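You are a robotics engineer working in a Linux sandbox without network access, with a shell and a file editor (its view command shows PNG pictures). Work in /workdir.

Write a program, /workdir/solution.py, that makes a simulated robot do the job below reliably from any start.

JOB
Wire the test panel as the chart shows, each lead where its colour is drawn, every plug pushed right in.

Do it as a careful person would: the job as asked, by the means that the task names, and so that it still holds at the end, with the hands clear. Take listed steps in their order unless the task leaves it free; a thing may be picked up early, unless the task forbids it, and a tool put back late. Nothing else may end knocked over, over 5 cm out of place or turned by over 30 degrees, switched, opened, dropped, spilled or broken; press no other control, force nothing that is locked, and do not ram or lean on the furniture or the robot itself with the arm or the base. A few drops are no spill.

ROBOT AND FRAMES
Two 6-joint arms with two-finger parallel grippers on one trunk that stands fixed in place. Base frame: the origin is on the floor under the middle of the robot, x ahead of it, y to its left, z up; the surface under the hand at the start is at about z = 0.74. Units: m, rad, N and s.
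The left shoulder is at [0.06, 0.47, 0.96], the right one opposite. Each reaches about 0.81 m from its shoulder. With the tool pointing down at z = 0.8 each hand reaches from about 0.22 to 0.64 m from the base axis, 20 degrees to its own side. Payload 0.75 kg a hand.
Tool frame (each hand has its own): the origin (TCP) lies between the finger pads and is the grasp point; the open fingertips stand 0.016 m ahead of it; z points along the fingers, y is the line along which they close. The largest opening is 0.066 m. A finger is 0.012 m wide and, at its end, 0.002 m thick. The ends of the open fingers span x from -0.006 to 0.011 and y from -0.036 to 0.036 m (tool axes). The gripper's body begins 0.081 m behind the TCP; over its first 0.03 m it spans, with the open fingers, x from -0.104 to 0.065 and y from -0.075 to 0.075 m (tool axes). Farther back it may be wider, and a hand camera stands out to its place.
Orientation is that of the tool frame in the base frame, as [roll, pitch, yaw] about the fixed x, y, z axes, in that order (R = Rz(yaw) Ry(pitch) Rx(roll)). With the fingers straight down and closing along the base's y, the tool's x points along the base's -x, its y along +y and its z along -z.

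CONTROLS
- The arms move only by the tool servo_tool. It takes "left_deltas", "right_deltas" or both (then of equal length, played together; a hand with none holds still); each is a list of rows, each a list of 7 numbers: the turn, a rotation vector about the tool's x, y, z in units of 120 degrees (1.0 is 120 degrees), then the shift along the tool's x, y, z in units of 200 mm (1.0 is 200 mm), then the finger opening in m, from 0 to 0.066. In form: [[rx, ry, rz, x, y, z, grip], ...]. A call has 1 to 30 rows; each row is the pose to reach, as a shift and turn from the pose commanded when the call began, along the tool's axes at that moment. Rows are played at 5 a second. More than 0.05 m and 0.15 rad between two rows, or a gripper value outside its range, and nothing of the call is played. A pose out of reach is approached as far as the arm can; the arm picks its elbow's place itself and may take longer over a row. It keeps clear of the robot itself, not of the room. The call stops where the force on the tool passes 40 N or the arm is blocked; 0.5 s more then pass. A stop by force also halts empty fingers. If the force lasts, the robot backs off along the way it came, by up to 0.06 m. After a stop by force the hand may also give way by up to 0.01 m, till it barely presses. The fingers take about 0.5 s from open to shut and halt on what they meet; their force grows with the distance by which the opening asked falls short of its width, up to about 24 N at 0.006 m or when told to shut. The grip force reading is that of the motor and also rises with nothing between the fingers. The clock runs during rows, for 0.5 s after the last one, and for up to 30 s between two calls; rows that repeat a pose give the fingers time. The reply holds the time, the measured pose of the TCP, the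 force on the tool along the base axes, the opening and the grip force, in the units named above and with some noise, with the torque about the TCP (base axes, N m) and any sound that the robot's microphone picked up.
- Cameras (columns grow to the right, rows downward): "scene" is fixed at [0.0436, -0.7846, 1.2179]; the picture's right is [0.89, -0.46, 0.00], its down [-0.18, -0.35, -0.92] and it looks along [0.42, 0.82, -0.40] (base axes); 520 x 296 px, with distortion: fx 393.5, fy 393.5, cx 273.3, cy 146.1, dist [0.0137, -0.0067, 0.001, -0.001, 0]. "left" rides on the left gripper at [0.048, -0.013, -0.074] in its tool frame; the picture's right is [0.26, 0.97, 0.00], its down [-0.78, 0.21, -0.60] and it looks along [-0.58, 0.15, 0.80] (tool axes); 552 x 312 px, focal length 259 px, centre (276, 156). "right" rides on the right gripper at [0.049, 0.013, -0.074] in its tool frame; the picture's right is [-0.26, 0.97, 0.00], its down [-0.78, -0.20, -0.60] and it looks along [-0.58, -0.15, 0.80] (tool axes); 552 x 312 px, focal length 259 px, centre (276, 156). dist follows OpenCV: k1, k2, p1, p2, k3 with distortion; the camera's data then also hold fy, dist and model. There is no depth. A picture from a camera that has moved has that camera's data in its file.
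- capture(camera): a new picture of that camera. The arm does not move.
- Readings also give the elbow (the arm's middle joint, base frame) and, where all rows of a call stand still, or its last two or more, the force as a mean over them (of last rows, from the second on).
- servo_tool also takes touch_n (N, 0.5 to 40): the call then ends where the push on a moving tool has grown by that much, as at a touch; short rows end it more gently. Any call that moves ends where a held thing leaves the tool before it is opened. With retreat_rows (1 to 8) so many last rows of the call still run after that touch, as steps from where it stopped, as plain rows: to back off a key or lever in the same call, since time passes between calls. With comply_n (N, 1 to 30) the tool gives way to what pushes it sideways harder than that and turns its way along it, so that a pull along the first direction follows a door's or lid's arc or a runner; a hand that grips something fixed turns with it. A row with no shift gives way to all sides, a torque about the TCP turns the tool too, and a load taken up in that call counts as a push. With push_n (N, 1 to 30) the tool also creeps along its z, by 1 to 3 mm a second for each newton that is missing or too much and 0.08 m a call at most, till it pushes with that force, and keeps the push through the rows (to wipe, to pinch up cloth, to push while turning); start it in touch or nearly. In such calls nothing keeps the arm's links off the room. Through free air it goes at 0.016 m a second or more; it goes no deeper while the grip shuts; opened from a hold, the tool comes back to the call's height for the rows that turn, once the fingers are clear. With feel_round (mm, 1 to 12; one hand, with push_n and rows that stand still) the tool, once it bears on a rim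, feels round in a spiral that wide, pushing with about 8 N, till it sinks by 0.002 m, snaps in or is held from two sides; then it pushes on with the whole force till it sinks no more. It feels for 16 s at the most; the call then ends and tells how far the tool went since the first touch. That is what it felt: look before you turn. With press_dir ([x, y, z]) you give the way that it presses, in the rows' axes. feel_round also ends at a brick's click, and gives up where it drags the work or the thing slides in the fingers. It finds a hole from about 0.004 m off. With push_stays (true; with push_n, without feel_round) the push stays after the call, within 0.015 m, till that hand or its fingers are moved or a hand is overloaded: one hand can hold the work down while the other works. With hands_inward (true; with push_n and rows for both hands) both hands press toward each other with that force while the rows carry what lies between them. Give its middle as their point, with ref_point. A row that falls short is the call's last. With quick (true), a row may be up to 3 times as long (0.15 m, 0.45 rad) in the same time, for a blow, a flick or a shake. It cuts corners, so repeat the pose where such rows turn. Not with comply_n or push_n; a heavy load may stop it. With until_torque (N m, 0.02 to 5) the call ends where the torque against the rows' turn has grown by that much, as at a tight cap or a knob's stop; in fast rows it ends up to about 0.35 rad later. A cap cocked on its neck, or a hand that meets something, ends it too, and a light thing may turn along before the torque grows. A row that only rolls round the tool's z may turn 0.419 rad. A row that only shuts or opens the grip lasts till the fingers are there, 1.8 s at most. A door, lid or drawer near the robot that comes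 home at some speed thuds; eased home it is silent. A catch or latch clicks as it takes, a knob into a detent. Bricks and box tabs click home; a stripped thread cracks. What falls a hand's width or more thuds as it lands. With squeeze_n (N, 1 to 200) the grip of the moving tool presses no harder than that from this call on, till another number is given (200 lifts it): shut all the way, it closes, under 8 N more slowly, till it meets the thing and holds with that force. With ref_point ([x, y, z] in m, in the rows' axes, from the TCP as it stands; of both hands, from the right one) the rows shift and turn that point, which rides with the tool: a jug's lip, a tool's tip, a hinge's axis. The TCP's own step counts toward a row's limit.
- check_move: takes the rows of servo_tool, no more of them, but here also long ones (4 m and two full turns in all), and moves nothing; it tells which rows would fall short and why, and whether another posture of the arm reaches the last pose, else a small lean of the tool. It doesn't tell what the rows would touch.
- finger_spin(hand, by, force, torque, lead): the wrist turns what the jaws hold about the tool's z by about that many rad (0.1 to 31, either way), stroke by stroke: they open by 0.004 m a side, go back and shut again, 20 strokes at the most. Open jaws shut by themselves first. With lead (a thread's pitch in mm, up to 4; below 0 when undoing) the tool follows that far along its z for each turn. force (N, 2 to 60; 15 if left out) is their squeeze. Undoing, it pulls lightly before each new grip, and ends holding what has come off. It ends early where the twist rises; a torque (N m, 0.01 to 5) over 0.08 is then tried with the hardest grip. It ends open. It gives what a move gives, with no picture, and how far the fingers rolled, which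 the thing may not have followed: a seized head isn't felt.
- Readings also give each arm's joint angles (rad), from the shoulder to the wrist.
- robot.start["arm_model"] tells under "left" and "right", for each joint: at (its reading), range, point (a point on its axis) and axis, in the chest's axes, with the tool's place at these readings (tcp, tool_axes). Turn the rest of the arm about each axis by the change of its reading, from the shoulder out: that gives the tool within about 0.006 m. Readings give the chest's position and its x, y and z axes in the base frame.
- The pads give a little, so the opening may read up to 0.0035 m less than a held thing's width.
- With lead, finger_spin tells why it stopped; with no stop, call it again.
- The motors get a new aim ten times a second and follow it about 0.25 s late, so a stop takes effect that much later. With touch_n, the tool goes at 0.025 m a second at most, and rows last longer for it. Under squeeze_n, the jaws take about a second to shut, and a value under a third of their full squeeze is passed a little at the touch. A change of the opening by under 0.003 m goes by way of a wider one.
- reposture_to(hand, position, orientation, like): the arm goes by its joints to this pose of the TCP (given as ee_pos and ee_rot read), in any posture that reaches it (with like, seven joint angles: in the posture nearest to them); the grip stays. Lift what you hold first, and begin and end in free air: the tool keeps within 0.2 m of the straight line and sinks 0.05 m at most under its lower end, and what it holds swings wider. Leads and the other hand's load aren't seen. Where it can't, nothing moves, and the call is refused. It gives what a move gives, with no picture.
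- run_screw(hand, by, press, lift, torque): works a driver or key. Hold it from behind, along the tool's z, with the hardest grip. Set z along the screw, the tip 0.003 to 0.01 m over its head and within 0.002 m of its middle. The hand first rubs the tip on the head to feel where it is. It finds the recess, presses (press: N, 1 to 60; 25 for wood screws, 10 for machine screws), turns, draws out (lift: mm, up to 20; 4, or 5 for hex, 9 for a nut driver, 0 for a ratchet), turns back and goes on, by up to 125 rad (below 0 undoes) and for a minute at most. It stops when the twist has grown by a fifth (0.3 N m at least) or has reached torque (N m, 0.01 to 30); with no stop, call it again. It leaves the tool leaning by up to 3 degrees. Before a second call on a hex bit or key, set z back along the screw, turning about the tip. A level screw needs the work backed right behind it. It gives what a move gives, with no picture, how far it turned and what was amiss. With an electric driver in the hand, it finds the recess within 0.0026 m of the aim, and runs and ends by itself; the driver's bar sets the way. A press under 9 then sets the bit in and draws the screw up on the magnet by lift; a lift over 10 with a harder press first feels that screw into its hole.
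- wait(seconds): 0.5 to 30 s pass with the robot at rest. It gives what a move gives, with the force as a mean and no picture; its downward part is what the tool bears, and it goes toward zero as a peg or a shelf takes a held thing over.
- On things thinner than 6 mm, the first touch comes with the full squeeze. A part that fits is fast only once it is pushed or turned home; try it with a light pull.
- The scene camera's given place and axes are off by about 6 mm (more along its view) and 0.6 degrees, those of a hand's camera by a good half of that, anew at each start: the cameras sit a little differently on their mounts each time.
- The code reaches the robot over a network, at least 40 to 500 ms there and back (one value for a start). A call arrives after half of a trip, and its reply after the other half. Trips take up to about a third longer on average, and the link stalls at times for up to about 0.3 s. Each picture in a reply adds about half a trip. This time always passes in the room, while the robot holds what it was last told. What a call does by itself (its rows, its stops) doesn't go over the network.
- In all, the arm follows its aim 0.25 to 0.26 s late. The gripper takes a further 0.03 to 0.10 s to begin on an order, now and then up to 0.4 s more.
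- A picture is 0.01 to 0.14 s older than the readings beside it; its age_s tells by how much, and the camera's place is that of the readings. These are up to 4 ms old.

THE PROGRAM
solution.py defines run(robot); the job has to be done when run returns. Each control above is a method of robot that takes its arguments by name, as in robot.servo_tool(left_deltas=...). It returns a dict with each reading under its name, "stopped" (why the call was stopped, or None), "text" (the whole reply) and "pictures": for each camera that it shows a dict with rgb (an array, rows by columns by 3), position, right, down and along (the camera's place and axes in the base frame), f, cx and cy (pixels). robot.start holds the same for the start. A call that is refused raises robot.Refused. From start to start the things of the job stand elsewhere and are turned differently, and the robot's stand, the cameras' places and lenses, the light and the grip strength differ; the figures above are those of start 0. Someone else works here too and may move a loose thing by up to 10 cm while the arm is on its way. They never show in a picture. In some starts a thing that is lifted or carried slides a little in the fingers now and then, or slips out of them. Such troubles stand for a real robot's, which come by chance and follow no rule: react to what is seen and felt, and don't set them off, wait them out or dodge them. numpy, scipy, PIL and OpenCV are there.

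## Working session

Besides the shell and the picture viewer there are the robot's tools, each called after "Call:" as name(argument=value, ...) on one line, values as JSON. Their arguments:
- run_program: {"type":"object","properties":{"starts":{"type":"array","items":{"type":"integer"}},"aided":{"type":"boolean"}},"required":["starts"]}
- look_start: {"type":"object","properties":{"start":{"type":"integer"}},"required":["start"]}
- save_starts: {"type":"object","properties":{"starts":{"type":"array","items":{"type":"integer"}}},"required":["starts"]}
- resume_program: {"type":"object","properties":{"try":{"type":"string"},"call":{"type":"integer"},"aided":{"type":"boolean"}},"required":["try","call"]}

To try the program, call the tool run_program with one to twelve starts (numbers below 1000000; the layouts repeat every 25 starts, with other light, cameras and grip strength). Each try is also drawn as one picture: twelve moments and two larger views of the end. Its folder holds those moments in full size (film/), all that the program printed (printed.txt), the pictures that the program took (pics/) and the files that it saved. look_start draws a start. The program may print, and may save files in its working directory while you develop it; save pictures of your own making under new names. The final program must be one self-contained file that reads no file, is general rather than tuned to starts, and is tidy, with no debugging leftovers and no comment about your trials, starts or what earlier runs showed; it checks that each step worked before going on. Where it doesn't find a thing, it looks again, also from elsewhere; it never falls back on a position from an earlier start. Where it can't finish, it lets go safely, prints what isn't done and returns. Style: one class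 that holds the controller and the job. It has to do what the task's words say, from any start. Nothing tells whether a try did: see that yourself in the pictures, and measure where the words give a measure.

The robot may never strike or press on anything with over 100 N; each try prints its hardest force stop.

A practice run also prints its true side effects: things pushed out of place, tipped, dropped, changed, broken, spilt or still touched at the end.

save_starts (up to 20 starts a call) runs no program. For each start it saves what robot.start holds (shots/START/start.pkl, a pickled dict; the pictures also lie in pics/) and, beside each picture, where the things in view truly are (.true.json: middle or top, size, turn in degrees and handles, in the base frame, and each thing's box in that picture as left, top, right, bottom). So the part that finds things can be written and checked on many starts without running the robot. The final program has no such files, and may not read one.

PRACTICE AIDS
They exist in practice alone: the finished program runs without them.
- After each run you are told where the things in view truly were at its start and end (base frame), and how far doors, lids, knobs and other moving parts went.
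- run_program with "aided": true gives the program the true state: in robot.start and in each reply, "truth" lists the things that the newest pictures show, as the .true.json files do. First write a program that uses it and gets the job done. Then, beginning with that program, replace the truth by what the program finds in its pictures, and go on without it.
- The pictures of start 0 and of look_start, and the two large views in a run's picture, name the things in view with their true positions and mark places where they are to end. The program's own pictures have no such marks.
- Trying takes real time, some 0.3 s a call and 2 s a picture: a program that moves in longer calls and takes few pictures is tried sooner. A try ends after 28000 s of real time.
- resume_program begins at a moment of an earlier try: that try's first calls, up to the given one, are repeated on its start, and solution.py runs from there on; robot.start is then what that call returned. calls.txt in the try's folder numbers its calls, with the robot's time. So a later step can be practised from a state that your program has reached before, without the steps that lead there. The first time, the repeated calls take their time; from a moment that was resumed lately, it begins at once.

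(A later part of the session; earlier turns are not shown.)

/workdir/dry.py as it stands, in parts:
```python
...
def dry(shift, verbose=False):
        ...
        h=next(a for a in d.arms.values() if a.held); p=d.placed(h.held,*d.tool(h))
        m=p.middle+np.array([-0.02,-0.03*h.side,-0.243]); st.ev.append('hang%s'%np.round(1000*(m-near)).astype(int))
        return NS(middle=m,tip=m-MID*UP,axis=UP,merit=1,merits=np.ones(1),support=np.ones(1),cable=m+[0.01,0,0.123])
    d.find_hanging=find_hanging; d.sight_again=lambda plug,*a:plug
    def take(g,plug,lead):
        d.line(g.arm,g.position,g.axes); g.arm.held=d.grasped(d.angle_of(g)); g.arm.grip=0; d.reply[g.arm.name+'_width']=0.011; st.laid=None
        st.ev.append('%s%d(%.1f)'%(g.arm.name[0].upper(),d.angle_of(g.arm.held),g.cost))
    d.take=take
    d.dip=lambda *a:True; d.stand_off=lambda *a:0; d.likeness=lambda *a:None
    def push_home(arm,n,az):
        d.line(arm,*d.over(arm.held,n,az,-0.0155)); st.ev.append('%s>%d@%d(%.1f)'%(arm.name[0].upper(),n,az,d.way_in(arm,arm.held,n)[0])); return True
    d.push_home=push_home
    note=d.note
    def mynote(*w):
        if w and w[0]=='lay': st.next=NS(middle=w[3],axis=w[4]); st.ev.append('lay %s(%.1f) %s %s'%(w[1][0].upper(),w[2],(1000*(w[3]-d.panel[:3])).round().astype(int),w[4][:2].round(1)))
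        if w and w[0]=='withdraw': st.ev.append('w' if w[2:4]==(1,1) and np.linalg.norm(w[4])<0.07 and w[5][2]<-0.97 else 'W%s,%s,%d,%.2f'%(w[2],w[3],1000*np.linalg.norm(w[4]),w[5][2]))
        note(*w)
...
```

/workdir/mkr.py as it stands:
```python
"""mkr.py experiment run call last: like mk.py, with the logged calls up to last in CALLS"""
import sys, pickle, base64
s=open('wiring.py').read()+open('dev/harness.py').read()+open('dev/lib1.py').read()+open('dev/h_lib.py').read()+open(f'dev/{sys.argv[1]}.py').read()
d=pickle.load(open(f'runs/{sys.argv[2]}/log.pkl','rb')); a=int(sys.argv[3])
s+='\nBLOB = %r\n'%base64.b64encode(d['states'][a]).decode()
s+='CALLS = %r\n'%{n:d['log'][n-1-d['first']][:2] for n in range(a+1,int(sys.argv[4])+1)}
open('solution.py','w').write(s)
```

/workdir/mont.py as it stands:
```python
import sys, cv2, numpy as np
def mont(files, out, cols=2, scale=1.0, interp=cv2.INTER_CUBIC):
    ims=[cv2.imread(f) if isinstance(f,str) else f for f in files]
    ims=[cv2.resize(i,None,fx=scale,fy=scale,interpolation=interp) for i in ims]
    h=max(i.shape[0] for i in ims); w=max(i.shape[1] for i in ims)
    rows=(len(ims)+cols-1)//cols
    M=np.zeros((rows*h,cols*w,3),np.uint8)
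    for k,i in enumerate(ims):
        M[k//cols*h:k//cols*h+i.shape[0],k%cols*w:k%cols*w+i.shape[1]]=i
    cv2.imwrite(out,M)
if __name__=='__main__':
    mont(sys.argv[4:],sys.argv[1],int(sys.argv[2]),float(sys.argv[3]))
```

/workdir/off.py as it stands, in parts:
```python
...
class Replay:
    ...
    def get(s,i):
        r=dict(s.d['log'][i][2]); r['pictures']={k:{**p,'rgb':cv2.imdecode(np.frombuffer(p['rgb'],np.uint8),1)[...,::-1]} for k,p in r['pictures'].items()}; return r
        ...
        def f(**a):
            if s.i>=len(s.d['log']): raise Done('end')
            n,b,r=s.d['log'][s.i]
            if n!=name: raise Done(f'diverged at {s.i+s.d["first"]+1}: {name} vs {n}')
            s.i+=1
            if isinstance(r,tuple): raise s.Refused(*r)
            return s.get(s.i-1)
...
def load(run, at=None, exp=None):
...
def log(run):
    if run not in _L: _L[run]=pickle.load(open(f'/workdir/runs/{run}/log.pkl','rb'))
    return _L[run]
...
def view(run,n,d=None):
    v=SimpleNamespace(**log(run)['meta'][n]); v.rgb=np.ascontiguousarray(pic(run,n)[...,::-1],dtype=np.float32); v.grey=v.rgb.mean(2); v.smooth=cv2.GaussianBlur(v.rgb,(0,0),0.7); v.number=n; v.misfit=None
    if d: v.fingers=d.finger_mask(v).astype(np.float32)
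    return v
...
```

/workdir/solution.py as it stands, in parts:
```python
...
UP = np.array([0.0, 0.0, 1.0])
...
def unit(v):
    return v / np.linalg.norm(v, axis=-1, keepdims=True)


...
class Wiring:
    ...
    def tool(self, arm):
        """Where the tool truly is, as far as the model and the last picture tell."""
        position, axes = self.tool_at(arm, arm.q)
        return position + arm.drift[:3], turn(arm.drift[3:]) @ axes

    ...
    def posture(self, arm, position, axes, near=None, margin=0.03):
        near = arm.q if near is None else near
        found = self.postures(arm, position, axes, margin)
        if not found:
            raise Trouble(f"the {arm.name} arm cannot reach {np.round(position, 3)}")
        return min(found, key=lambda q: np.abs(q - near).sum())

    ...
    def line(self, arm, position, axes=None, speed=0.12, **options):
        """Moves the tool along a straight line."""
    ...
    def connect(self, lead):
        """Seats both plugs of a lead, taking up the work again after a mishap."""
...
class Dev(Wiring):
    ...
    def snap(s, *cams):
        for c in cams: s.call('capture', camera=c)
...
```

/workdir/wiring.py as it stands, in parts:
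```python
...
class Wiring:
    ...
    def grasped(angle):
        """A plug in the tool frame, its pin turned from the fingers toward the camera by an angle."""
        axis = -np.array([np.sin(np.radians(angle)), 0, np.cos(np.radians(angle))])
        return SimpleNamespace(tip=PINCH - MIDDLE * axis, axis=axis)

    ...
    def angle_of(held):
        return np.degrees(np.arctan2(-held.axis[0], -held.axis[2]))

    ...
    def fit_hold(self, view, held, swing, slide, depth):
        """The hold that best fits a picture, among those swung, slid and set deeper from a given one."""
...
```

```bash
cd /workdir; cat > dev/h3.py <<'E'
PAUSE = {}
MAXT = 4
def experiment(d):
    L, R = d.arms['left'], d.arms['right']; lead = next(l for l in d.leads if 9 in l.sockets)
    so = d.stand_off; cnt = [0]
    def stand_off(*a):
        cnt[0] += 1; v = so(*a)
        return 5 if cnt[0] <= 2 else v
    d.stand_off = stand_off; d.peek = True
    leave = d.leave; line = d.line
    def old_leave(arm, number, before):
        d.leave = leave
        def once(arm, position, axes=None, **k):
            d.line = line; p, r = d.tool(arm); low = d.posture(arm, position, r)
            line(arm, p + 0.04 * unit(0.4 * UP - r[:, 2]), speed=0.08)
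            stir = d.stir; d.stir = lambda arm, q, radius: stir(arm, low, radius)
        d.line = once
        leave(arm, number, before)
        del d.stir
        if 0 == cnt[0] % 1 and not getattr(d, 'hooked', 0):
            pass
    d.leave = old_leave
    d.connect(lead); d.snap('scene')
    d.doubts[9] = 5
    d.connect(lead); d.snap('scene')
E
python mkr.py h3 042_start34 721 724; python - <<'E'
import ast;ast.parse(open('/workdir/solution.py').read())
E
sed -i 's/d.dip=lambda \*a:True; d.stand_off=lambda \*a:0;/d.dip=lambda *a:True; d.stand_off=lambda *a:0; d.tugged=lambda *a:False;/; s/def push_home(arm,n,az):/def push_home(arm,n,az,w):/' dry.py; (time python dry.py 0) 2>&1 | tail -22 | cut -c1-220
```

```text
(5, 12) R48(0.7) hang[ 0  4 -3] L45(7.6) R>5@10(0.5) W1,1,74,-0.99 lay L(3.6) [-50  66   6] [ 0.3 -1. ] w R48(1.2) R>12@20(0.4) W1,1,74,-0.99 107s ['room -0.002 pick_up']
(3, 4) L48(0.5) hang[ 0 -4 -3] R50(1.9) L>3@-35(0.2) W1,1,115,-0.99 R>4@-5(1.4) W1,1,74,-0.99 74s 
(1, 2) R48(0.9) hang[ 0  4 -3] L50(0.8) L>1@-20(0.3) W1,1,75,-0.99 R>2@15(0.7) W1,1,74,-0.99 78s 
(0, 6) R48(0.4) hang[ 0  4 -3] L50(1.1) L>0@-15(0.6) W1,1,75,-0.99 R>6@30(0.2) W1,1,74,-0.99 74s 
(7, 16) L48(1.0) hang[ 0 -4 -3] R45(1.0) L>7@-15(0.7) W1,1,75,-0.99 R>16@20(0.4) W1,1,74,-0.99 80s 
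(8, 17) L48(0.9) hang[ 0 -4 -3] R45(1.2) L>8@-15(0.7) W1,1,75,-0.99 R>17@25(0.7) W1,1,74,-0.99 78s 
(11, 14) R48(0.5) hang[ 0  4 -3] L50(2.1) L>11@-60(1.5) W1,1,127,-0.99 R>14@30(0.3) W1,1,74,-0.99 75s 
(10, 13) R48(0.9) hang[ 0  4 -3] L45(1.2) L>10@-35(0.6) W1,1,104,-0.99 R>13@30(0.7) W1,1,74,-0.99 76s 
(9, 15) L48(0.5) hang[ 0 -4 -3] R50(1.8) R>9@5(1.3) W1,1,74,-0.99 L>15@-25(0.3) W1,1,75,-0.99 75s 
shift (0, -0.05) sim 720.8 cpu 63 {'pick_up': 1.1, 'hang': 0.2, 'take_hanging': 2.4, 'withdraw': 0.1, 'insert': 1.5, 'lay_down': 12.3}

real	1m6.014s
user	1m6.053s
sys	0m0.084s
```

Call:
resume_program(try="runs/042_start34", call=721)

```text
start 34: the program ran to its end; ended at 1962 s after 213 calls; force stops 1, the hardest at 40 N; side effects: none; picture: runs/046_start34/film.png
truly, at the start (base frame, m): red test lead middle [0.37, -0.236, 0.754]; red test plug middle [0.35, -0.14, 0.757], turned -97.0 degrees; red test plug middle [0.39, -0.14, 0.757], turned -86.0 degrees; orange test lead middle [0.45, 0.376, 0.754]; orange test plug middle [0.43, 0.28, 0.757], turned -96.0 degrees; orange test plug middle [0.47, 0.28, 0.757], turned -84.0 degrees; yellow test lead middle [0.292, 0.034, 0.754]; yellow test plug middle [0.272, 0.13, 0.757], turned -72.0 degrees; yellow test plug middle [0.312, 0.13, 0.757], turned -106.0 degrees; black test lead middle [0.53, -0.236, 0.754]; black test plug middle [0.51, -0.14, 0.757], turned -106.0 degrees; black test plug middle [0.55, -0.14, 0.757], turned -57.0 degrees; pink test lead middle [0.29, 0.376, 0.754]; pink test plug middle [0.27, 0.28, 0.757], turned -116.0 degrees; pink test plug middle [0.31, 0.28, 0.757], turned -57.0 degrees; blue test lead middle [0.53, 0.376, 0.754]
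truly, at the end (base frame, m): red test lead middle [0.546, 0.127, 0.857]; red test plug middle [0.494, 0.088, 0.803], turned -155.0 degrees; red test plug middle [0.494, 0.145, 0.803], turned 153.0 degrees; orange test lead middle [0.549, 0.021, 0.836]; orange test plug middle [0.494, 0.05, 0.803], turned -9.0 degrees; orange test plug middle [0.495, -0.007, 0.803], turned 52.0 degrees; yellow test lead middle [0.464, -0.091, 0.829]; yellow test plug middle [0.439, -0.046, 0.803], turned 146.0 degrees; yellow test plug middle [0.495, -0.045, 0.803], turned -106.0 degrees; black test lead middle [0.464, 0.144, 0.814]; black test plug middle [0.437, 0.182, 0.803], turned -141.0 degrees; black test plug middle [0.493, 0.183, 0.803], turned 91.0 degrees; pink test lead middle [0.448, 0.049, 0.848]; pink test plug middle [0.438, 0.144, 0.803], turned 160.0 degrees; blue test lead middle [0.399, 0.053, 0.881]; blue test plug middle [0.438, 0.106, 0.806], turned 52.0 degrees
aborted
```

```bash
cd /workdir; grep -v " fix \| hold " runs/046_start34/notes.txt | cut -c1-170
```

```text
 721  1624     0 share {9: 'right', 15: 'left'}
 721  1624     1 insert 9 right 5
 728  1630    31 stereo [27.8 -0.1 34] 49.23 [0.2591 0.3717] moved [-0.7 -0.7 3]
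 731  1635    38 hover [-0.0622 0.8554 1.346] 0.5831 0.8
 732  1637    42 dip [-0.4 0.1 -4.3] [-5.7, -12.2, 3.8]
 734  1638    48 push 0 [-0.3 -0 -8.4] [0.5, 4.8, -1.2]
 735  1640    52 push 3 [-0.8 0.7 -11.5] [-3.2, -7.1, 10.9]
 736  1641    56 REPLY heard: snap
 736  1641    56 push 7 [-0.9 0.6 -16] [-1.2, 2.1, 11.5]
 737  1642    59 push 11 [-0.8 0.6 -16] [-3.5, -7.6, 12.9]
 741  1645    71 SEAT 9 right True -0.75 16.6 -7.842
 741  1645    71 SEAT 9 left True 2 10.92 0.3088
 741  1645    71 PROUD
 749  1656    97 REPLY stopped in row 5 (right hand): the force on the tool passed its limit at 40 N (the readings are from after the stop); the commanded pose is now the
 752  1660   108 TROUBLE an arm was stopped
 756  1663   111 withdraw right 1 1 [-0.0455 -0.0031 0.0385] [0.1706 0.0103 -0.9853]
 757  1666   114 MARK (9, 15)
 757  1666   114 insert 15 left -25
 763  1678   139 stereo [24.9 0.2 31.3] 48 [0.4598 0.6305] moved [-0.6677 0.0791 0.7095]
 764  1681   143 hover [1.1 -2.2 7.1] 0.2959 0.5
 765  1682   148 dip [0.1 -0.3 -4.1] [0.6, 0.0, 3.9]
 767  1684   153 push 0 [0 -0.1 -9.6] [-2.8, 2.6, 7.8]
 768  1686   157 REPLY heard: snap
 768  1686   157 push 3 [0.2 -0.2 -15] [-4.6, 6.9, 9.2]
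 769  1687   161 push 7 [0.9 -0.6 -15.6] [-6.1, 6.7, 20.0]
 770  1688   165 push 11 [0.8 -0.4 -15.5] [-1.1, -1.1, 12.5]
 773  1691   174 few left 3 3 [-0.0897 0.0987 0.1612]
 774  1691   176 SEAT 15 left True -1 16.79 -4.397
 774  1691   176 SEAT 15 right True 3.5 14.24 0.2145
 776  1694   183 withdraw left 1 1 [-0.0507 0.0236 0.0499] [0.1513 -0.0744 -0.9857]
 778  1699   190 tug 0.1138
 779  1699   192 SEAT 15 left True -1 16.6 -8.136
 781  1701   194 tug 0.2036
 781  1701   194 MARK (9, 15)
 793  1724   239 REPLY heard: pop
 795  1726   243 MARK (9, 15)
 795  1726   244 insert 9 right 40
 799  1741   282 swept [-20.9 -7.9 -10.4]
 804  1745   297 stereo [25.5 -0.2 28.7] 47.87 [0.2761 0.1586] moved [0.6406 -0.0015 -1.28]
 810  1753   320 hover [1.2 2.5 8] 0.8475 1.25
 811  1755   325 dip [0.4 -0.5 -5] [-5.7, -9.0, 5.6]
 813  1756   331 push 0 [1.9 1.5 -1.8] [-1.7, -1.4, 4.8]
 818  1761   347 stereo [21.9 -0.8 28.4] 46.35 [0.2306 0.1938] moved [-1.6 -0.9 2.2]
 818  1761   348 other lookout
 821  1767   363 stereo [23.1 -1.1 27.1] 46.94 [0.2791 0.162] moved [1.191 -0.3158 -1.23]
 826  1774   379 hover [1.8 1.6 8.2] 0.8764 1.1
 827  1775   385 dip [3.2 -2 -2.2] [-3.9, -6.8, 4.1]
 828  1782   403 rub [1.2 -1.5 -2.7] [-4.0, -9.3, 3.9]
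 829  1783   408 dip [1.8 -1 -2.2] [-0.1, 0.3, 3.2]
 834  1787   422 stereo [23.4 -1.2 27.9] 46.04 [0.2958 0.2403] moved [0.2877 -0.0422 0.7119]
 834  1787   422 other lookout
 837  1791   434 stereo [23.9 -1.2 26.9] 48.2 [0.2196 0.1306] moved [0.5341 -0.0282 -0.9154]
 844  1801   455 hover [2.5 1.3 9.4] 1.478 1.4
 845  1802   460 dip [0.8 -1 -3.6] [-4.4, -6.8, 6.7]
 847  1804   465 push 0 [3.4 1.1 -3.5] [-0.3, -0.8, 5.6]
 851  1808   481 few right 2 2 [0.1845 0.2254 0.3853]
 852  1808   484 stereo [24 -0.8 26.8] 55.19 [0.2269 0.2129] moved [-1.5 -0.8 2.6]
 856  1815   497 hover [0 0.3 3.6] 0.6186 0.95
 857  1817   502 dip [-0.7 -0.7 -3.8] [-1.9, -3.3, 1.9]
 859  1818   508 push 0 [0.9 0.7 -6.6] [-4.2, -6.4, 4.3]
 860  1820   513 push 3 [1.2 2.1 -9.8] [-8.4, -11.4, 11.8]
 862  1821   521 push 7 [-0.3 -0.2 -18.1] [2.6, 4.0, 10.0]
 865  1827   549 push 11 [-0.3 -2.4 -17.9] [0.3, 0.5, 9.0]
 868  1833   580 push 14 [0.6 -1.4 -18] [-2.8, -3.8, 14.2]
 870  1836   592 few right 1 2 [-0.0915 0.0495 0.24]
 870  1836   592 pull [4.1 1.7 1.8] [1.7, 4.9, -5.4]
 872  1838   601 few right 2 2 [-0.5934 0.0835 0.4367]
 872  1838   601 TROUBLE a plug has swung in the fingers
 878  1845   628 MARK (9, 15)
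 878  1845   628 insert 9 right 5
 883  1852   659 no stereo [False, True]
 887  1858   670 hover [1.1 2.1 6.6] 0.8321 0.95
 888  1860   675 dip [0.3 -0.9 -6.4] [-2.3, -11.3, 3.3]
 890  1861   681 push 0 [0.6 0.2 -9] [-0.6, 1.7, 3.0]
 891  1863   687 push 3 [-0.9 -0.7 -17.8] [0.0, 2.0, 6.4]
 893  1864   694 few right 2 2 [0.9407 -0.2362 -0.4829]
 893  1864   694 push 7 [0.6 0.6 -12.8] [-0.5, 1.1, 2.9]
 896  1870   714 push 11 [2.4 0.6 -12.8] [1.8, 8.5, 12.6]
 899  1875   734 push 14 [2.4 0.6 -12.8] [5.9, 10.3, 12.1]
 899  1875   734 BLOCKED
 903  1888   770 swept [1.3 11 -0.7]
 905  1889   775 TROUBLE a plug has swung in the fingers
 910  1894   788 withdraw left 1 1 [0.0032 0.02 0.057] [-0.0324 -0.1678 -0.9853]
 912  1897   794 MARK (9, 15)
 912  1897   795 lay right 19.37 [0.2925 0.1916 0.7558] [0.3258 0.9454 0] [0.2346 0.6671 -0.7071] [0.3023 0.8772 -0.3731] 10
 919  1913   832 withdraw right 1 1 [-0.015 -0.0396 0.0425] [0.0598 0.1582 -0.9856]
 920  1917   838 MARK (9, 15)
 925  1931   850 few left 2 2 [0.7119 0.7028 0.0119]
 925  1931   853 found [([0.318, 0.148, 0.76], [0.12, -0.97, 0.22], [0.67, 0.75], [0.39, 0.35]), ([0.318, 0.142, 0.749], [-0.0, 0.15, 0.99], [0.51, 0.7], [0.13, 0.25]), (
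 925  1931   853 flat -4.597 0.2208 0.7076 [0.3867 0.3509] 0.6287 [0.2454 0.2493]
 925  1931   853 pick (9, 15) right 5.513 48 [0.1922 0.5254 -0.8288]
 928  1946   864 flat -3.629 0.2556 0.6854 [0.3959] 0.6792 [0.3304]
 928  1946   865 pick (9, 15) left 9.856 78 [0.1292 0.2353 -0.9633]
 931  1959   877 few left 2 2 [0.5787 0.8642 0.3953]
 931  1959   878 flat -4.053 -0.008378 0.7066 [0.2639] 0.7025 [0.2045]
 931  1959   878 lost [0.3188 0.147 0.7558] 0.7025 [0.2045]
 931  1959   878 TROUBLE a plug is not where it was seen
```

```bash
cd /workdir; awk '$1>=738 && $1<=756' runs/046_start34/notes.txt | cut -c1-260; awk '$1>=781 && $1<=821' runs/046_start34/notes.txt | cut -c1-200; python - <<'E'
from off import *
L=log('046_start34')
for n in list(range(738,753))+list(range(786,801)):
    name,a,r=L['log'][n-1-L['first']]
    if name=='capture': continue
    rows=a.get('right_deltas')
    print(n,len(rows) if rows else None,np.round(np.array(rows[-1][3:6])*200,1) if rows else None,rows and rows[-1][6],np.round(r['right_ee_pos'],4),r['right_ft_force'],r['right_width'],r.get('heard'))
E
python off.py 046_start34 3 1.1 740-751 785-804
```

```text
 740  1645    68 fix right 6 6 [-0.4193 -0.8191 0.3328] [0.1394 0.1098 0.2253] 0.2425
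 741  1645    70 fix left 10 10 [-0.1659 -0.1657 -0.8998] [-0.04 0.1563 0.047] 0.09422
 741  1645    71 SEAT 9 right True -0.75 16.6 -7.842
 741  1645    71 SEAT 9 left True 2 10.92 0.3088
 741  1645    71 PROUD
 742  1645    74 fix right 6 6 [-0.3047 -0.667 0.1451] [0.0933 0.0461 0.1181] 0.179
 744  1649    79 fix right 7 7 [-0.0478 -0.4047 -0.332] [0.0558 -0.0908 -0.1326] 0.168
 746  1650    84 fix right 5 5 [-0.2485 -0.532 0.3948] [0.1149 0.1124 0.1137] 0.2415
 749  1656    97 REPLY stopped in row 5 (right hand): the force on the tool passed its limit at 40 N (the readings are from after the stop); the commanded pose is now the measured one
 752  1660   108 TROUBLE an arm was stopped
 756  1663   111 withdraw right 1 1 [-0.0455 -0.0031 0.0385] [0.1706 0.0103 -0.9853]
 781  1701   194 fix right 21 21 [-0.0897 1.012 0.3444] [-0.162 0.0374 -0.0477] 0.2159
 781  1701   194 tug 0.2036
 781  1701   194 MARK (9, 15)
 784  1710   201 fix right 7 7 [0.8626 0.1879 -0.1045] [0.0595 -0.043 -0.0411] 0.08948
 786  1713   207 fix right 5 5 [0.6728 0.2306 0.0378] [0.0149 -0.0306 -0.1203] 0.1283
 788  1715   214 fix right 4 4 [1.117 -0.2658 0.3155] [0.0456 0.0766 0.0717] 0.06716
 792  1720   229 fix right 4 4 [0.5329 0.0155 -0.3581] [0.0948 -0.0804 0.0314] 0.1601
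 792  1720   229 hold right [27.9 -0 35.8] 43.96 [0.3031] 0.6365 was [28.4 -0 35.6] 44.67 0.5576 1.192
 793  1724   239 REPLY heard: pop
 795  1726   243 fix right 8 8 [0.4653 0.3026 0.0761] [0.0366 0.0256 -0.0577] 0.09879
 795  1726   243 hold right [29.7 0.4 34.1] 46.43 [0.5202] 0.9198 was [28.4 -0 35.6] 44.67 0.8881 2.965
 795  1726   243 MARK (9, 15)
 795  1726   244 insert 9 right 40
 797  1731   255 fix right 5 5 [0.3633 0.5222 0.0801] [-0.0344 -0.097 -0.154] 0.1817
 797  1731   255 hold right [29 0.3 34.9] 45.9 [0.518] 0.9032 was [28.4 -0 35.6] 44.67 0.8793 1.557
 799  1741   282 swept [-20.9 -7.9 -10.4]
 801  1742   287 fix right 4 4 [0.5187 0.2379 -0.1034] [-0.0691 -0.0449 -0.0354] 0.06152
 801  1742   288 hold right [24.9 -0.2 30] 48.92 [0.3098] 0.577 was [29 0.3 34.9] 45.9 0.3835 17.29
 803  1745   294 fix right 5 5 [0.2669 0.3333 -0.178] [0.0296 -0.1857 -0.1681] 0.09148
 804  1745   297 fix left 8 8 [0.5191 0.0125 -0.4076] [0.134 -0.002 -0.1512] 0.2665
 804  1745   297 hold right [24.2 0.1 30.1] 48.95 [0.2445] 0.596 was [24.9 -0.2 30] 48.92 0.4829 1.479
 804  1745   297 stereo [25.5 -0.2 28.7] 47.87 [0.2761 0.1586] moved [0.6406 -0.0015 -1.28]
 810  1753   320 hover [1.2 2.5 8] 0.8475 1.25
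 811  1755   325 dip [0.4 -0.5 -5] [-5.7, -9.0, 5.6]
 813  1756   331 fix right 5 6 [0.4103 0.6399 -0.2942] [0.0721 -0.1678 -0.3142] 0.3902
 813  1756   331 hold right [23.5 0.1 26.2] 49.6 [0.3019] 0.626 was [25.5 -0.2 28.7] 47.87 0.4469 8.747
 813  1756   331 push 0 [1.9 1.5 -1.8] [-1.7, -1.4, 4.8]
 815  1759   338 fix right 9 10 [0.4263 0.2162 0.1191] [-0.0694 -0.0351 -0.0761] 0.3115
 815  1759   339 hold right [23.8 0.3 26.9] 50.13 [0.247] 0.6436 was [23.5 0.1 26.2] 49.6 0.5045 1.525
 817  1761   345 fix right 7 7 [0.5234 0.134 -0.145] [0.0905 -0.0793 -0.079] 0.1581
 818  1761   347 fix left 7 7 [0.4401 0.2732 0.1631] [0.186 0.0076 -0.1863] 0.1822
 818  1761   347 hold right [24.2 0.6 26.6] 50.44 [0.2978] 0.6361 was [23.5 0.1 26.2] 49.6 0.5522 2.502
 818  1761   347 stereo [21.9 -0.8 28.4] 46.35 [0.2306 0.1938] moved [-1.6 -0.9 2.2]
 818  1761   348 other lookout
 820  1767   360 fix right 7 7 [0.2949 0.0218 0.5078] [-0.1828 0.0017 0.0489] 0.1905
 821  1767   363 fix left 6 6 [0.7028 0.5234 1.008] [0.3308 -0.0642 -0.1545] 0.2884
 821  1767   363 hold right [22.4 0.1 28.7] 47.03 [0.2347] 0.6269 was [21.9 -0.8 28.4] 46.35 0.4855 2.304
 821  1767   363 stereo [23.1 -1.1 27.1] 46.94 [0.2791 0.162] moved [1.191 -0.3158 -1.23]
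738 2 [-31.1  12.9 -24.2] 0.0 [0.4308 0.0684 0.8209] [5.5, 8.6, -6.8] 0.0109 None
739 1 [0. 0. 0.] 0.022 [0.4311 0.0669 0.8211] [6.1, 15.3, -4.6] 0.022 None
743 1 [ 4.8 -1.3 -8.7] 0.022 [0.4204 0.0665 0.8232] [5.6, 15.3, -4.5] 0.022 None
745 2 [ 5.9 -1.8 23.4] 0.022 [0.4364 0.0686 0.8194] [-4.8, -12.1, 2.8] 0.022 None
747 1 [-6.5  1.8 -8.5] 0.022 [0.4355 0.068  0.8165] [5.6, 12.9, -4.3] 0.022 None
748 1 [0. 0. 0.] 0.0 [0.4349 0.0684 0.817 ] [5.0, 11.2, -1.0] 0.0114 None
749 5 [-34.8   3.  -22.2] 0.0 [0.4338 0.0676 0.8173] [2.7, 4.8, -0.7] 0.0115 None
750 1 [-11.7   2.   -9.9] 0.0 [0.4339 0.0675 0.8174] [8.5, 20.2, -7.9] 0.0115 None
751 1 [0. 0. 0.] 0.022 [0.4341 0.0668 0.8209] [5.5, 10.5, -3.3] 0.0207 None
752 3 [ -8.3  -1.6 -45.1] 0.022 [0.4054 0.0643 0.8555] [5.4, 14.8, -3.2] 0.0217 None
787 3 [ 3.8 -3.3 18.2] 0.022 [0.4315 0.0719 0.8267] [-10.6, -15.8, 13.2] 0.0226 None
789 2 [ 9.  -4.3  4.8] 0.022 [0.4318 0.0714 0.8243] [-6.7, -7.7, 15.9] 0.0221 None
790 1 [0. 0. 0.] 0.0 [0.4353 0.068  0.8241] [-7.8, -10.0, 14.6] 0.0113 None
791 6 [-49.3  18.6 -45.8] 0.0 [0.4342 0.0659 0.8276] [5.9, 7.9, -16.8] 0.0112 None
793 12 [-2.   2.1 -5. ] 0.0 [0.4333 0.0757 0.8594] [6.5, 13.4, -3.9] 0.0112 pop
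794 3 [11.1 -8.  12.8] 0.0 [0.4357 0.0733 0.8584] [-1.9, -3.8, 1.9] 0.0112 None
796 17 [  8.1 -13.2   0.2] 0.0 [0.4351 0.0597 0.857 ] [0.5, 2.4, 2.3] 0.0112 None
798 18 [14.9 17.7  0.1] 0.0 [0.4279 0.0594 0.8353] [9.5, 10.9, -4.1] 0.0113 None
799 17 [ 3.6 -6.7 -4.2] 0.0 [0.4156 0.0578 0.8297] [5.6, 10.0, -3.9] 0.0112 None
800 1 [-3.3 -0.6 -0. ] 0.0 [0.4147 0.0568 0.8298] [-0.3, -0.8, -3.6] 0.0112 None
```

View /workdir/v/a.png

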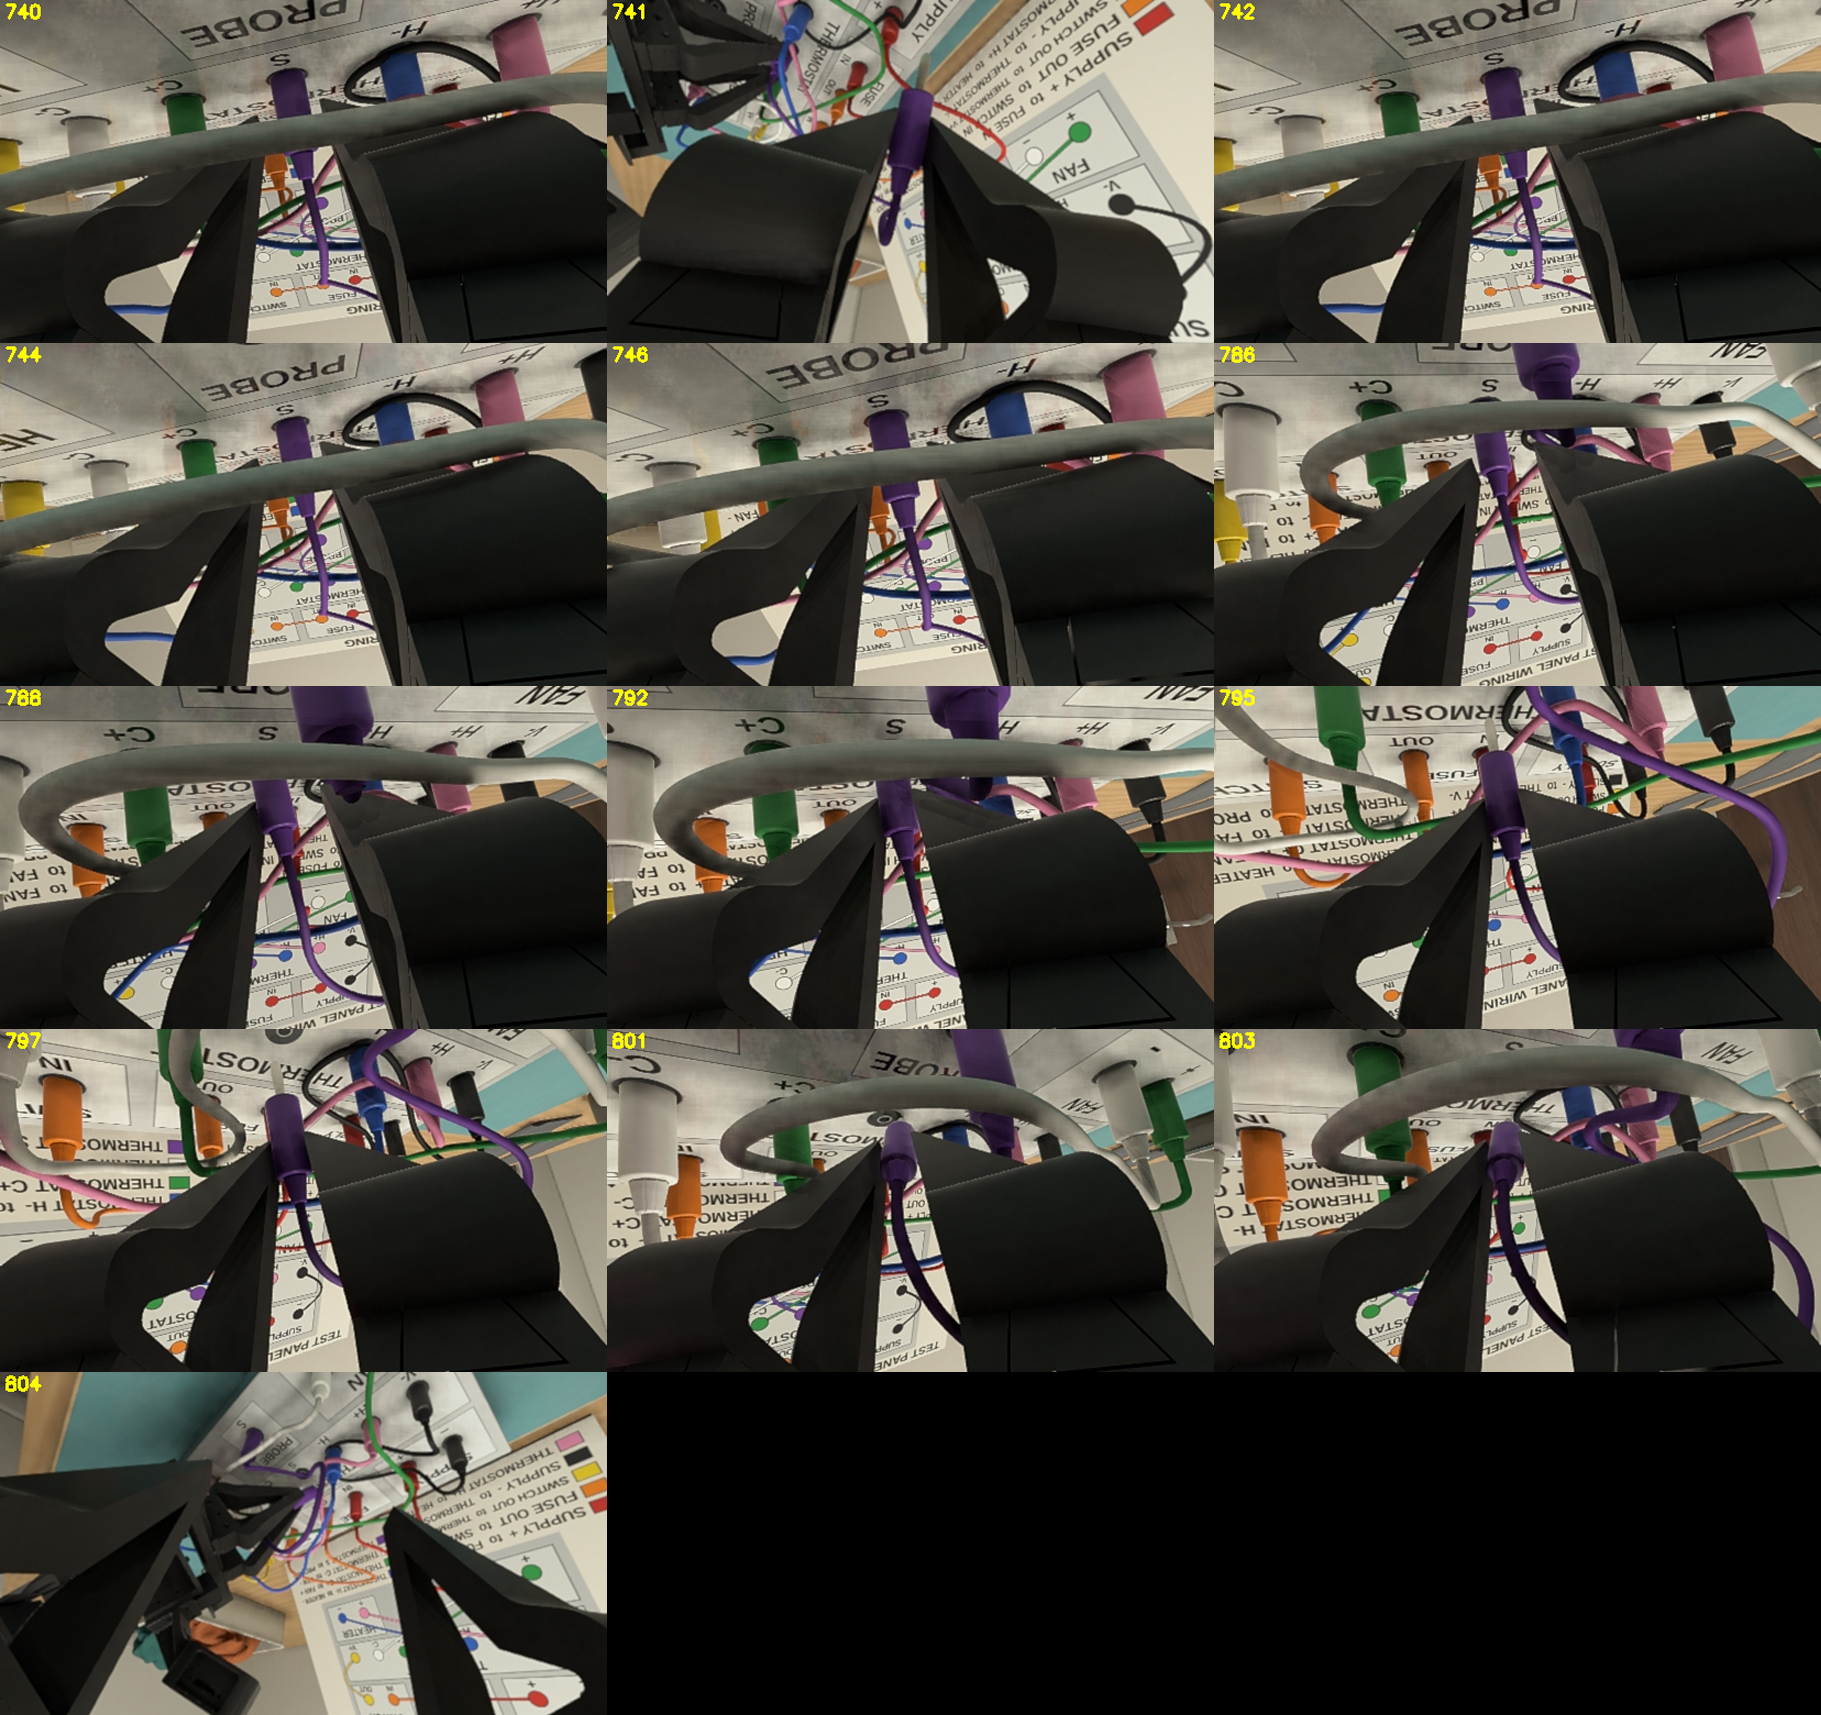

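```bash
cd /workdir; python - <<'E'
from off import *
import zlib
L=log('046_start34')
for m in sorted(L['states']):
    s=pickle.loads(zlib.decompress(L['states'][m])); a=s['arms']['right']; print(m,(1000*a.lead).round(1),(1000*np.sqrt(np.diag(a.lead_spread))).round(1)[:6])
d,G=load('046_start34',795); R=d.arms['right']
for n in (801,803,813,851,872,905):
    if n not in L['meta']: print(n,'none'); continue
    v=view('046_start34',n,d)
    print(n,[(a,int(d.angle_of(f)),round(f.support[0],2),round(f.tone,2)) for a in range(-60,91,25) for f in [d.fit_hold(v,d.grasped(a),12,0.014,0.004)]])
for n in (796,798,799,800,802):
    r=L['log'][n-1-L['first']][2]; print(n,r['right_ee_pos'],r['right_ee_rot'],r['right_joint angles'])
E
grep -h "skim\|swept\|wipe" runs/044_start34/notes.txt | cut -c1-120 | head -40
```

```text
757 [  0.1 -11.7   6.7   4.9  -1.5   2.6   2.4  13.1   7.9   2.5   2.7   2.4] [1.1 3.  3.1 4.1 3.3 4.2]
781 [ 0.1 -7.   4.3  6.7 -3.1  2.6  2.4 13.1  8.   2.5  2.7  2.4] [1.3 3.3 3.3 4.5 3.8 4.7]
795 [-3.7 14.7  4.7  4.5 -0.2  3.4  2.6 13.2  8.2  2.5  2.8  2.4] [1.2 1.4 2.2 3.7 2.7 4. ]
878 [-1.7 -5.4 -2.5  0.8 -0.8  7.7  2.6 13.8  7.8  2.3  2.3  2.2] [1.1 1.6 1.3 4.3 2.3 4.3]
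912 [-1.8 -3.1 -4.   6.2 -1.8  0.7  2.5 13.8  7.8  2.4  2.3  2.3] [1.1 1.5 2.  3.1 2.3 3.2]
920 [-1.5 -4.  -3.5  7.9 -0.8  3.5  2.5 13.8  7.8  2.4  2.3  2.3] [1.4 3.2 3.2 4.6 3.7 4.7]
801 [(-60, -59, np.float64(0.28), np.float32(0.75)), (-35, -31, np.float64(0.27), np.float32(0.94)), (-10, 2, np.float64(0.38), np.float32(0.79)), (15, 2, np.float64(0.36), np.float32(0.79)), (40, 47, np.float64(0.31), np.float32(0.61)), (65, 56, np.float64(0.26), np.float32(0.58)), (90, 90, np.float64(0.31), np.float32(0.57))]
803 [(-60, -55, np.float64(0.25), np.float32(0.84)), (-35, -31, np.float64(0.28), np.float32(0.89)), (-10, 1, np.float64(0.51), np.float32(0.76)), (15, 15, np.float64(0.29), np.float32(0.82)), (40, 28, np.float64(0.32), np.float32(0.69)), (65, 53, np.float64(0.29), np.float32(0.62)), (90, 89, np.float64(0.36), np.float32(0.63))]
813 [(-60, -57, np.float64(0.24), np.float32(0.79)), (-35, -30, np.float64(0.24), np.float32(0.93)), (-10, 2, np.float64(0.38), np.float32(0.88)), (15, 2, np.float64(0.38), np.float32(0.88)), (40, 28, np.float64(0.26), np.float32(0.73)), (65, 56, np.float64(0.3), np.float32(0.61)), (90, 94, np.float64(0.34), np.float32(0.69))]
851 [(-60, -53, np.float64(0.14), np.float32(0.81)), (-35, -24, np.float64(0.26), np.float32(0.98)), (-10, -1, np.float64(0.44), np.float32(0.84)), (15, 0, np.float64(0.33), np.float32(0.86)), (40, 30, np.float64(0.16), np.float32(0.72)), (65, 65, np.float64(0.2), np.float32(0.57)), (90, 86, np.float64(0.26), np.float32(0.47))]
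872 [(-60, -47, np.float64(0.3), np.float32(0.93)), (-35, -22, np.float64(0.36), np.float32(0.96)), (-10, -22, np.float64(0.34), np.float32(0.96)), (15, 2, np.float64(0.23), np.float32(0.8)), (40, 52, np.float64(0.3), np.float32(0.4)), (65, 69, np.float64(0.35), np.float32(0.41)), (90, 85, np.float64(0.28), np.float32(0.42))]
905 [(-60, -67, np.float64(0.29), np.float32(0.64)), (-35, -30, np.float64(0.37), np.float32(0.96)), (-10, -23, np.float64(0.52), np.float32(0.97)), (15, 12, np.float64(0.26), np.float32(0.69)), (40, 39, np.float64(0.21), np.float32(0.53)), (65, 68, np.float64(0.36), np.float32(0.5)), (90, 93, np.float64(0.34), np.float32(0.56))]
796 [0.4351, 0.0597, 0.857] [3.084, 0.75, -2.54] [1.025, 0.761, 0.0, 1.269, -0.548, 0.447, 0.815]
798 [0.4279, 0.0594, 0.8353] [3.082, 0.791, -2.546] [1.042, 0.78, 0.0, 1.337, -0.784, 0.367, 1.066]
799 [0.4156, 0.0578, 0.8297] [3.088, 0.779, -2.526] [1.056, 0.768, 0.0, 1.377, -0.805, 0.354, 1.091]
800 [0.4147, 0.0568, 0.8298] [3.095, 0.768, -2.517] [1.056, 0.764, 0.0, 1.375, -0.766, 0.365, 1.047]
802 [0.4341, 0.0614, 0.8353] [3.051, 0.834, -2.571] [1.033, 0.787, 0.0, 1.346, -0.909, 0.319, 1.199]
 729  1631    42 skim [-0.3854 -1.489 -1.187]
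 730  1632    46 skim [-0.3514 -0.9378 -0.984]
 731  1633    49 skim [-0.5 4.9 8.3]
 732  1634    53 skim [-5.8 0 -0.2]
 733  1635    57 skim [-10 -6 -0.2]
 734  1637    62 skim [-3.6 -15.8 -0.2]
 735  1638    67 skim [8.7 -15.4 3.8]
 736  1639    72 skim [21.5 -5.6 4.7]
 737  1641    78 skim [18 9.7 3.3]
 738  1642    83 skim [4.5 17.2 2.3]
 739  1643    89 skim [-7.2 15.1 -0.1]
 740  1644    93 skim [-20.2 4.5 -0.1]
 741  1646    98 skim [-19.4 -12.3 2.3]
 742  1647   102 skim [-5.7 -23.1 0.2]
 743  1648   107 skim [7.4 -17.7 4.4]
 744  1649   112 skim [19 -6.6 4.6]
 745  1651   117 skim [-1.8 -0.4 1.2]
 745  1651   117 swept
 749  1655   132 skim [0.3 -0.3 3.8]
 750  1656   135 skim [0.8 0.3 4.2]
 751  1657   138 skim [-0.8 3.5 1.7]
 752  1658   142 skim [-3.9 0.5 -0]
 753  1659   146 skim [-9.5 -5.6 0.1]
 754  1660   151 skim [-7.9 -11.4 -0.1]
 755  1661   155 skim [11.5 -14.3 12.2]
 756  1662   160 skim [21 -7.7 1.9]
 757  1664   165 skim [19.6 8 1.5]
 758  1665   171 skim [10.7 9.2 -0.1]
 759  1666   177 skim [-9.2 14.7 -0]
 760  1668   183 skim [-20.5 4 0.2]
 761  1669   188 skim [-18.4 -13.6 0.3]
 762  1670   192 skim [-5.6 -23.3 1.3]
 763  1672   198 skim [8.5 -16.8 7.5]
 764  1673   203 skim [20.6 -6.4 5.5]
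 765  1674   209 skim [0.1 -3.5 -0.2]
 765  1674   209 swept
```

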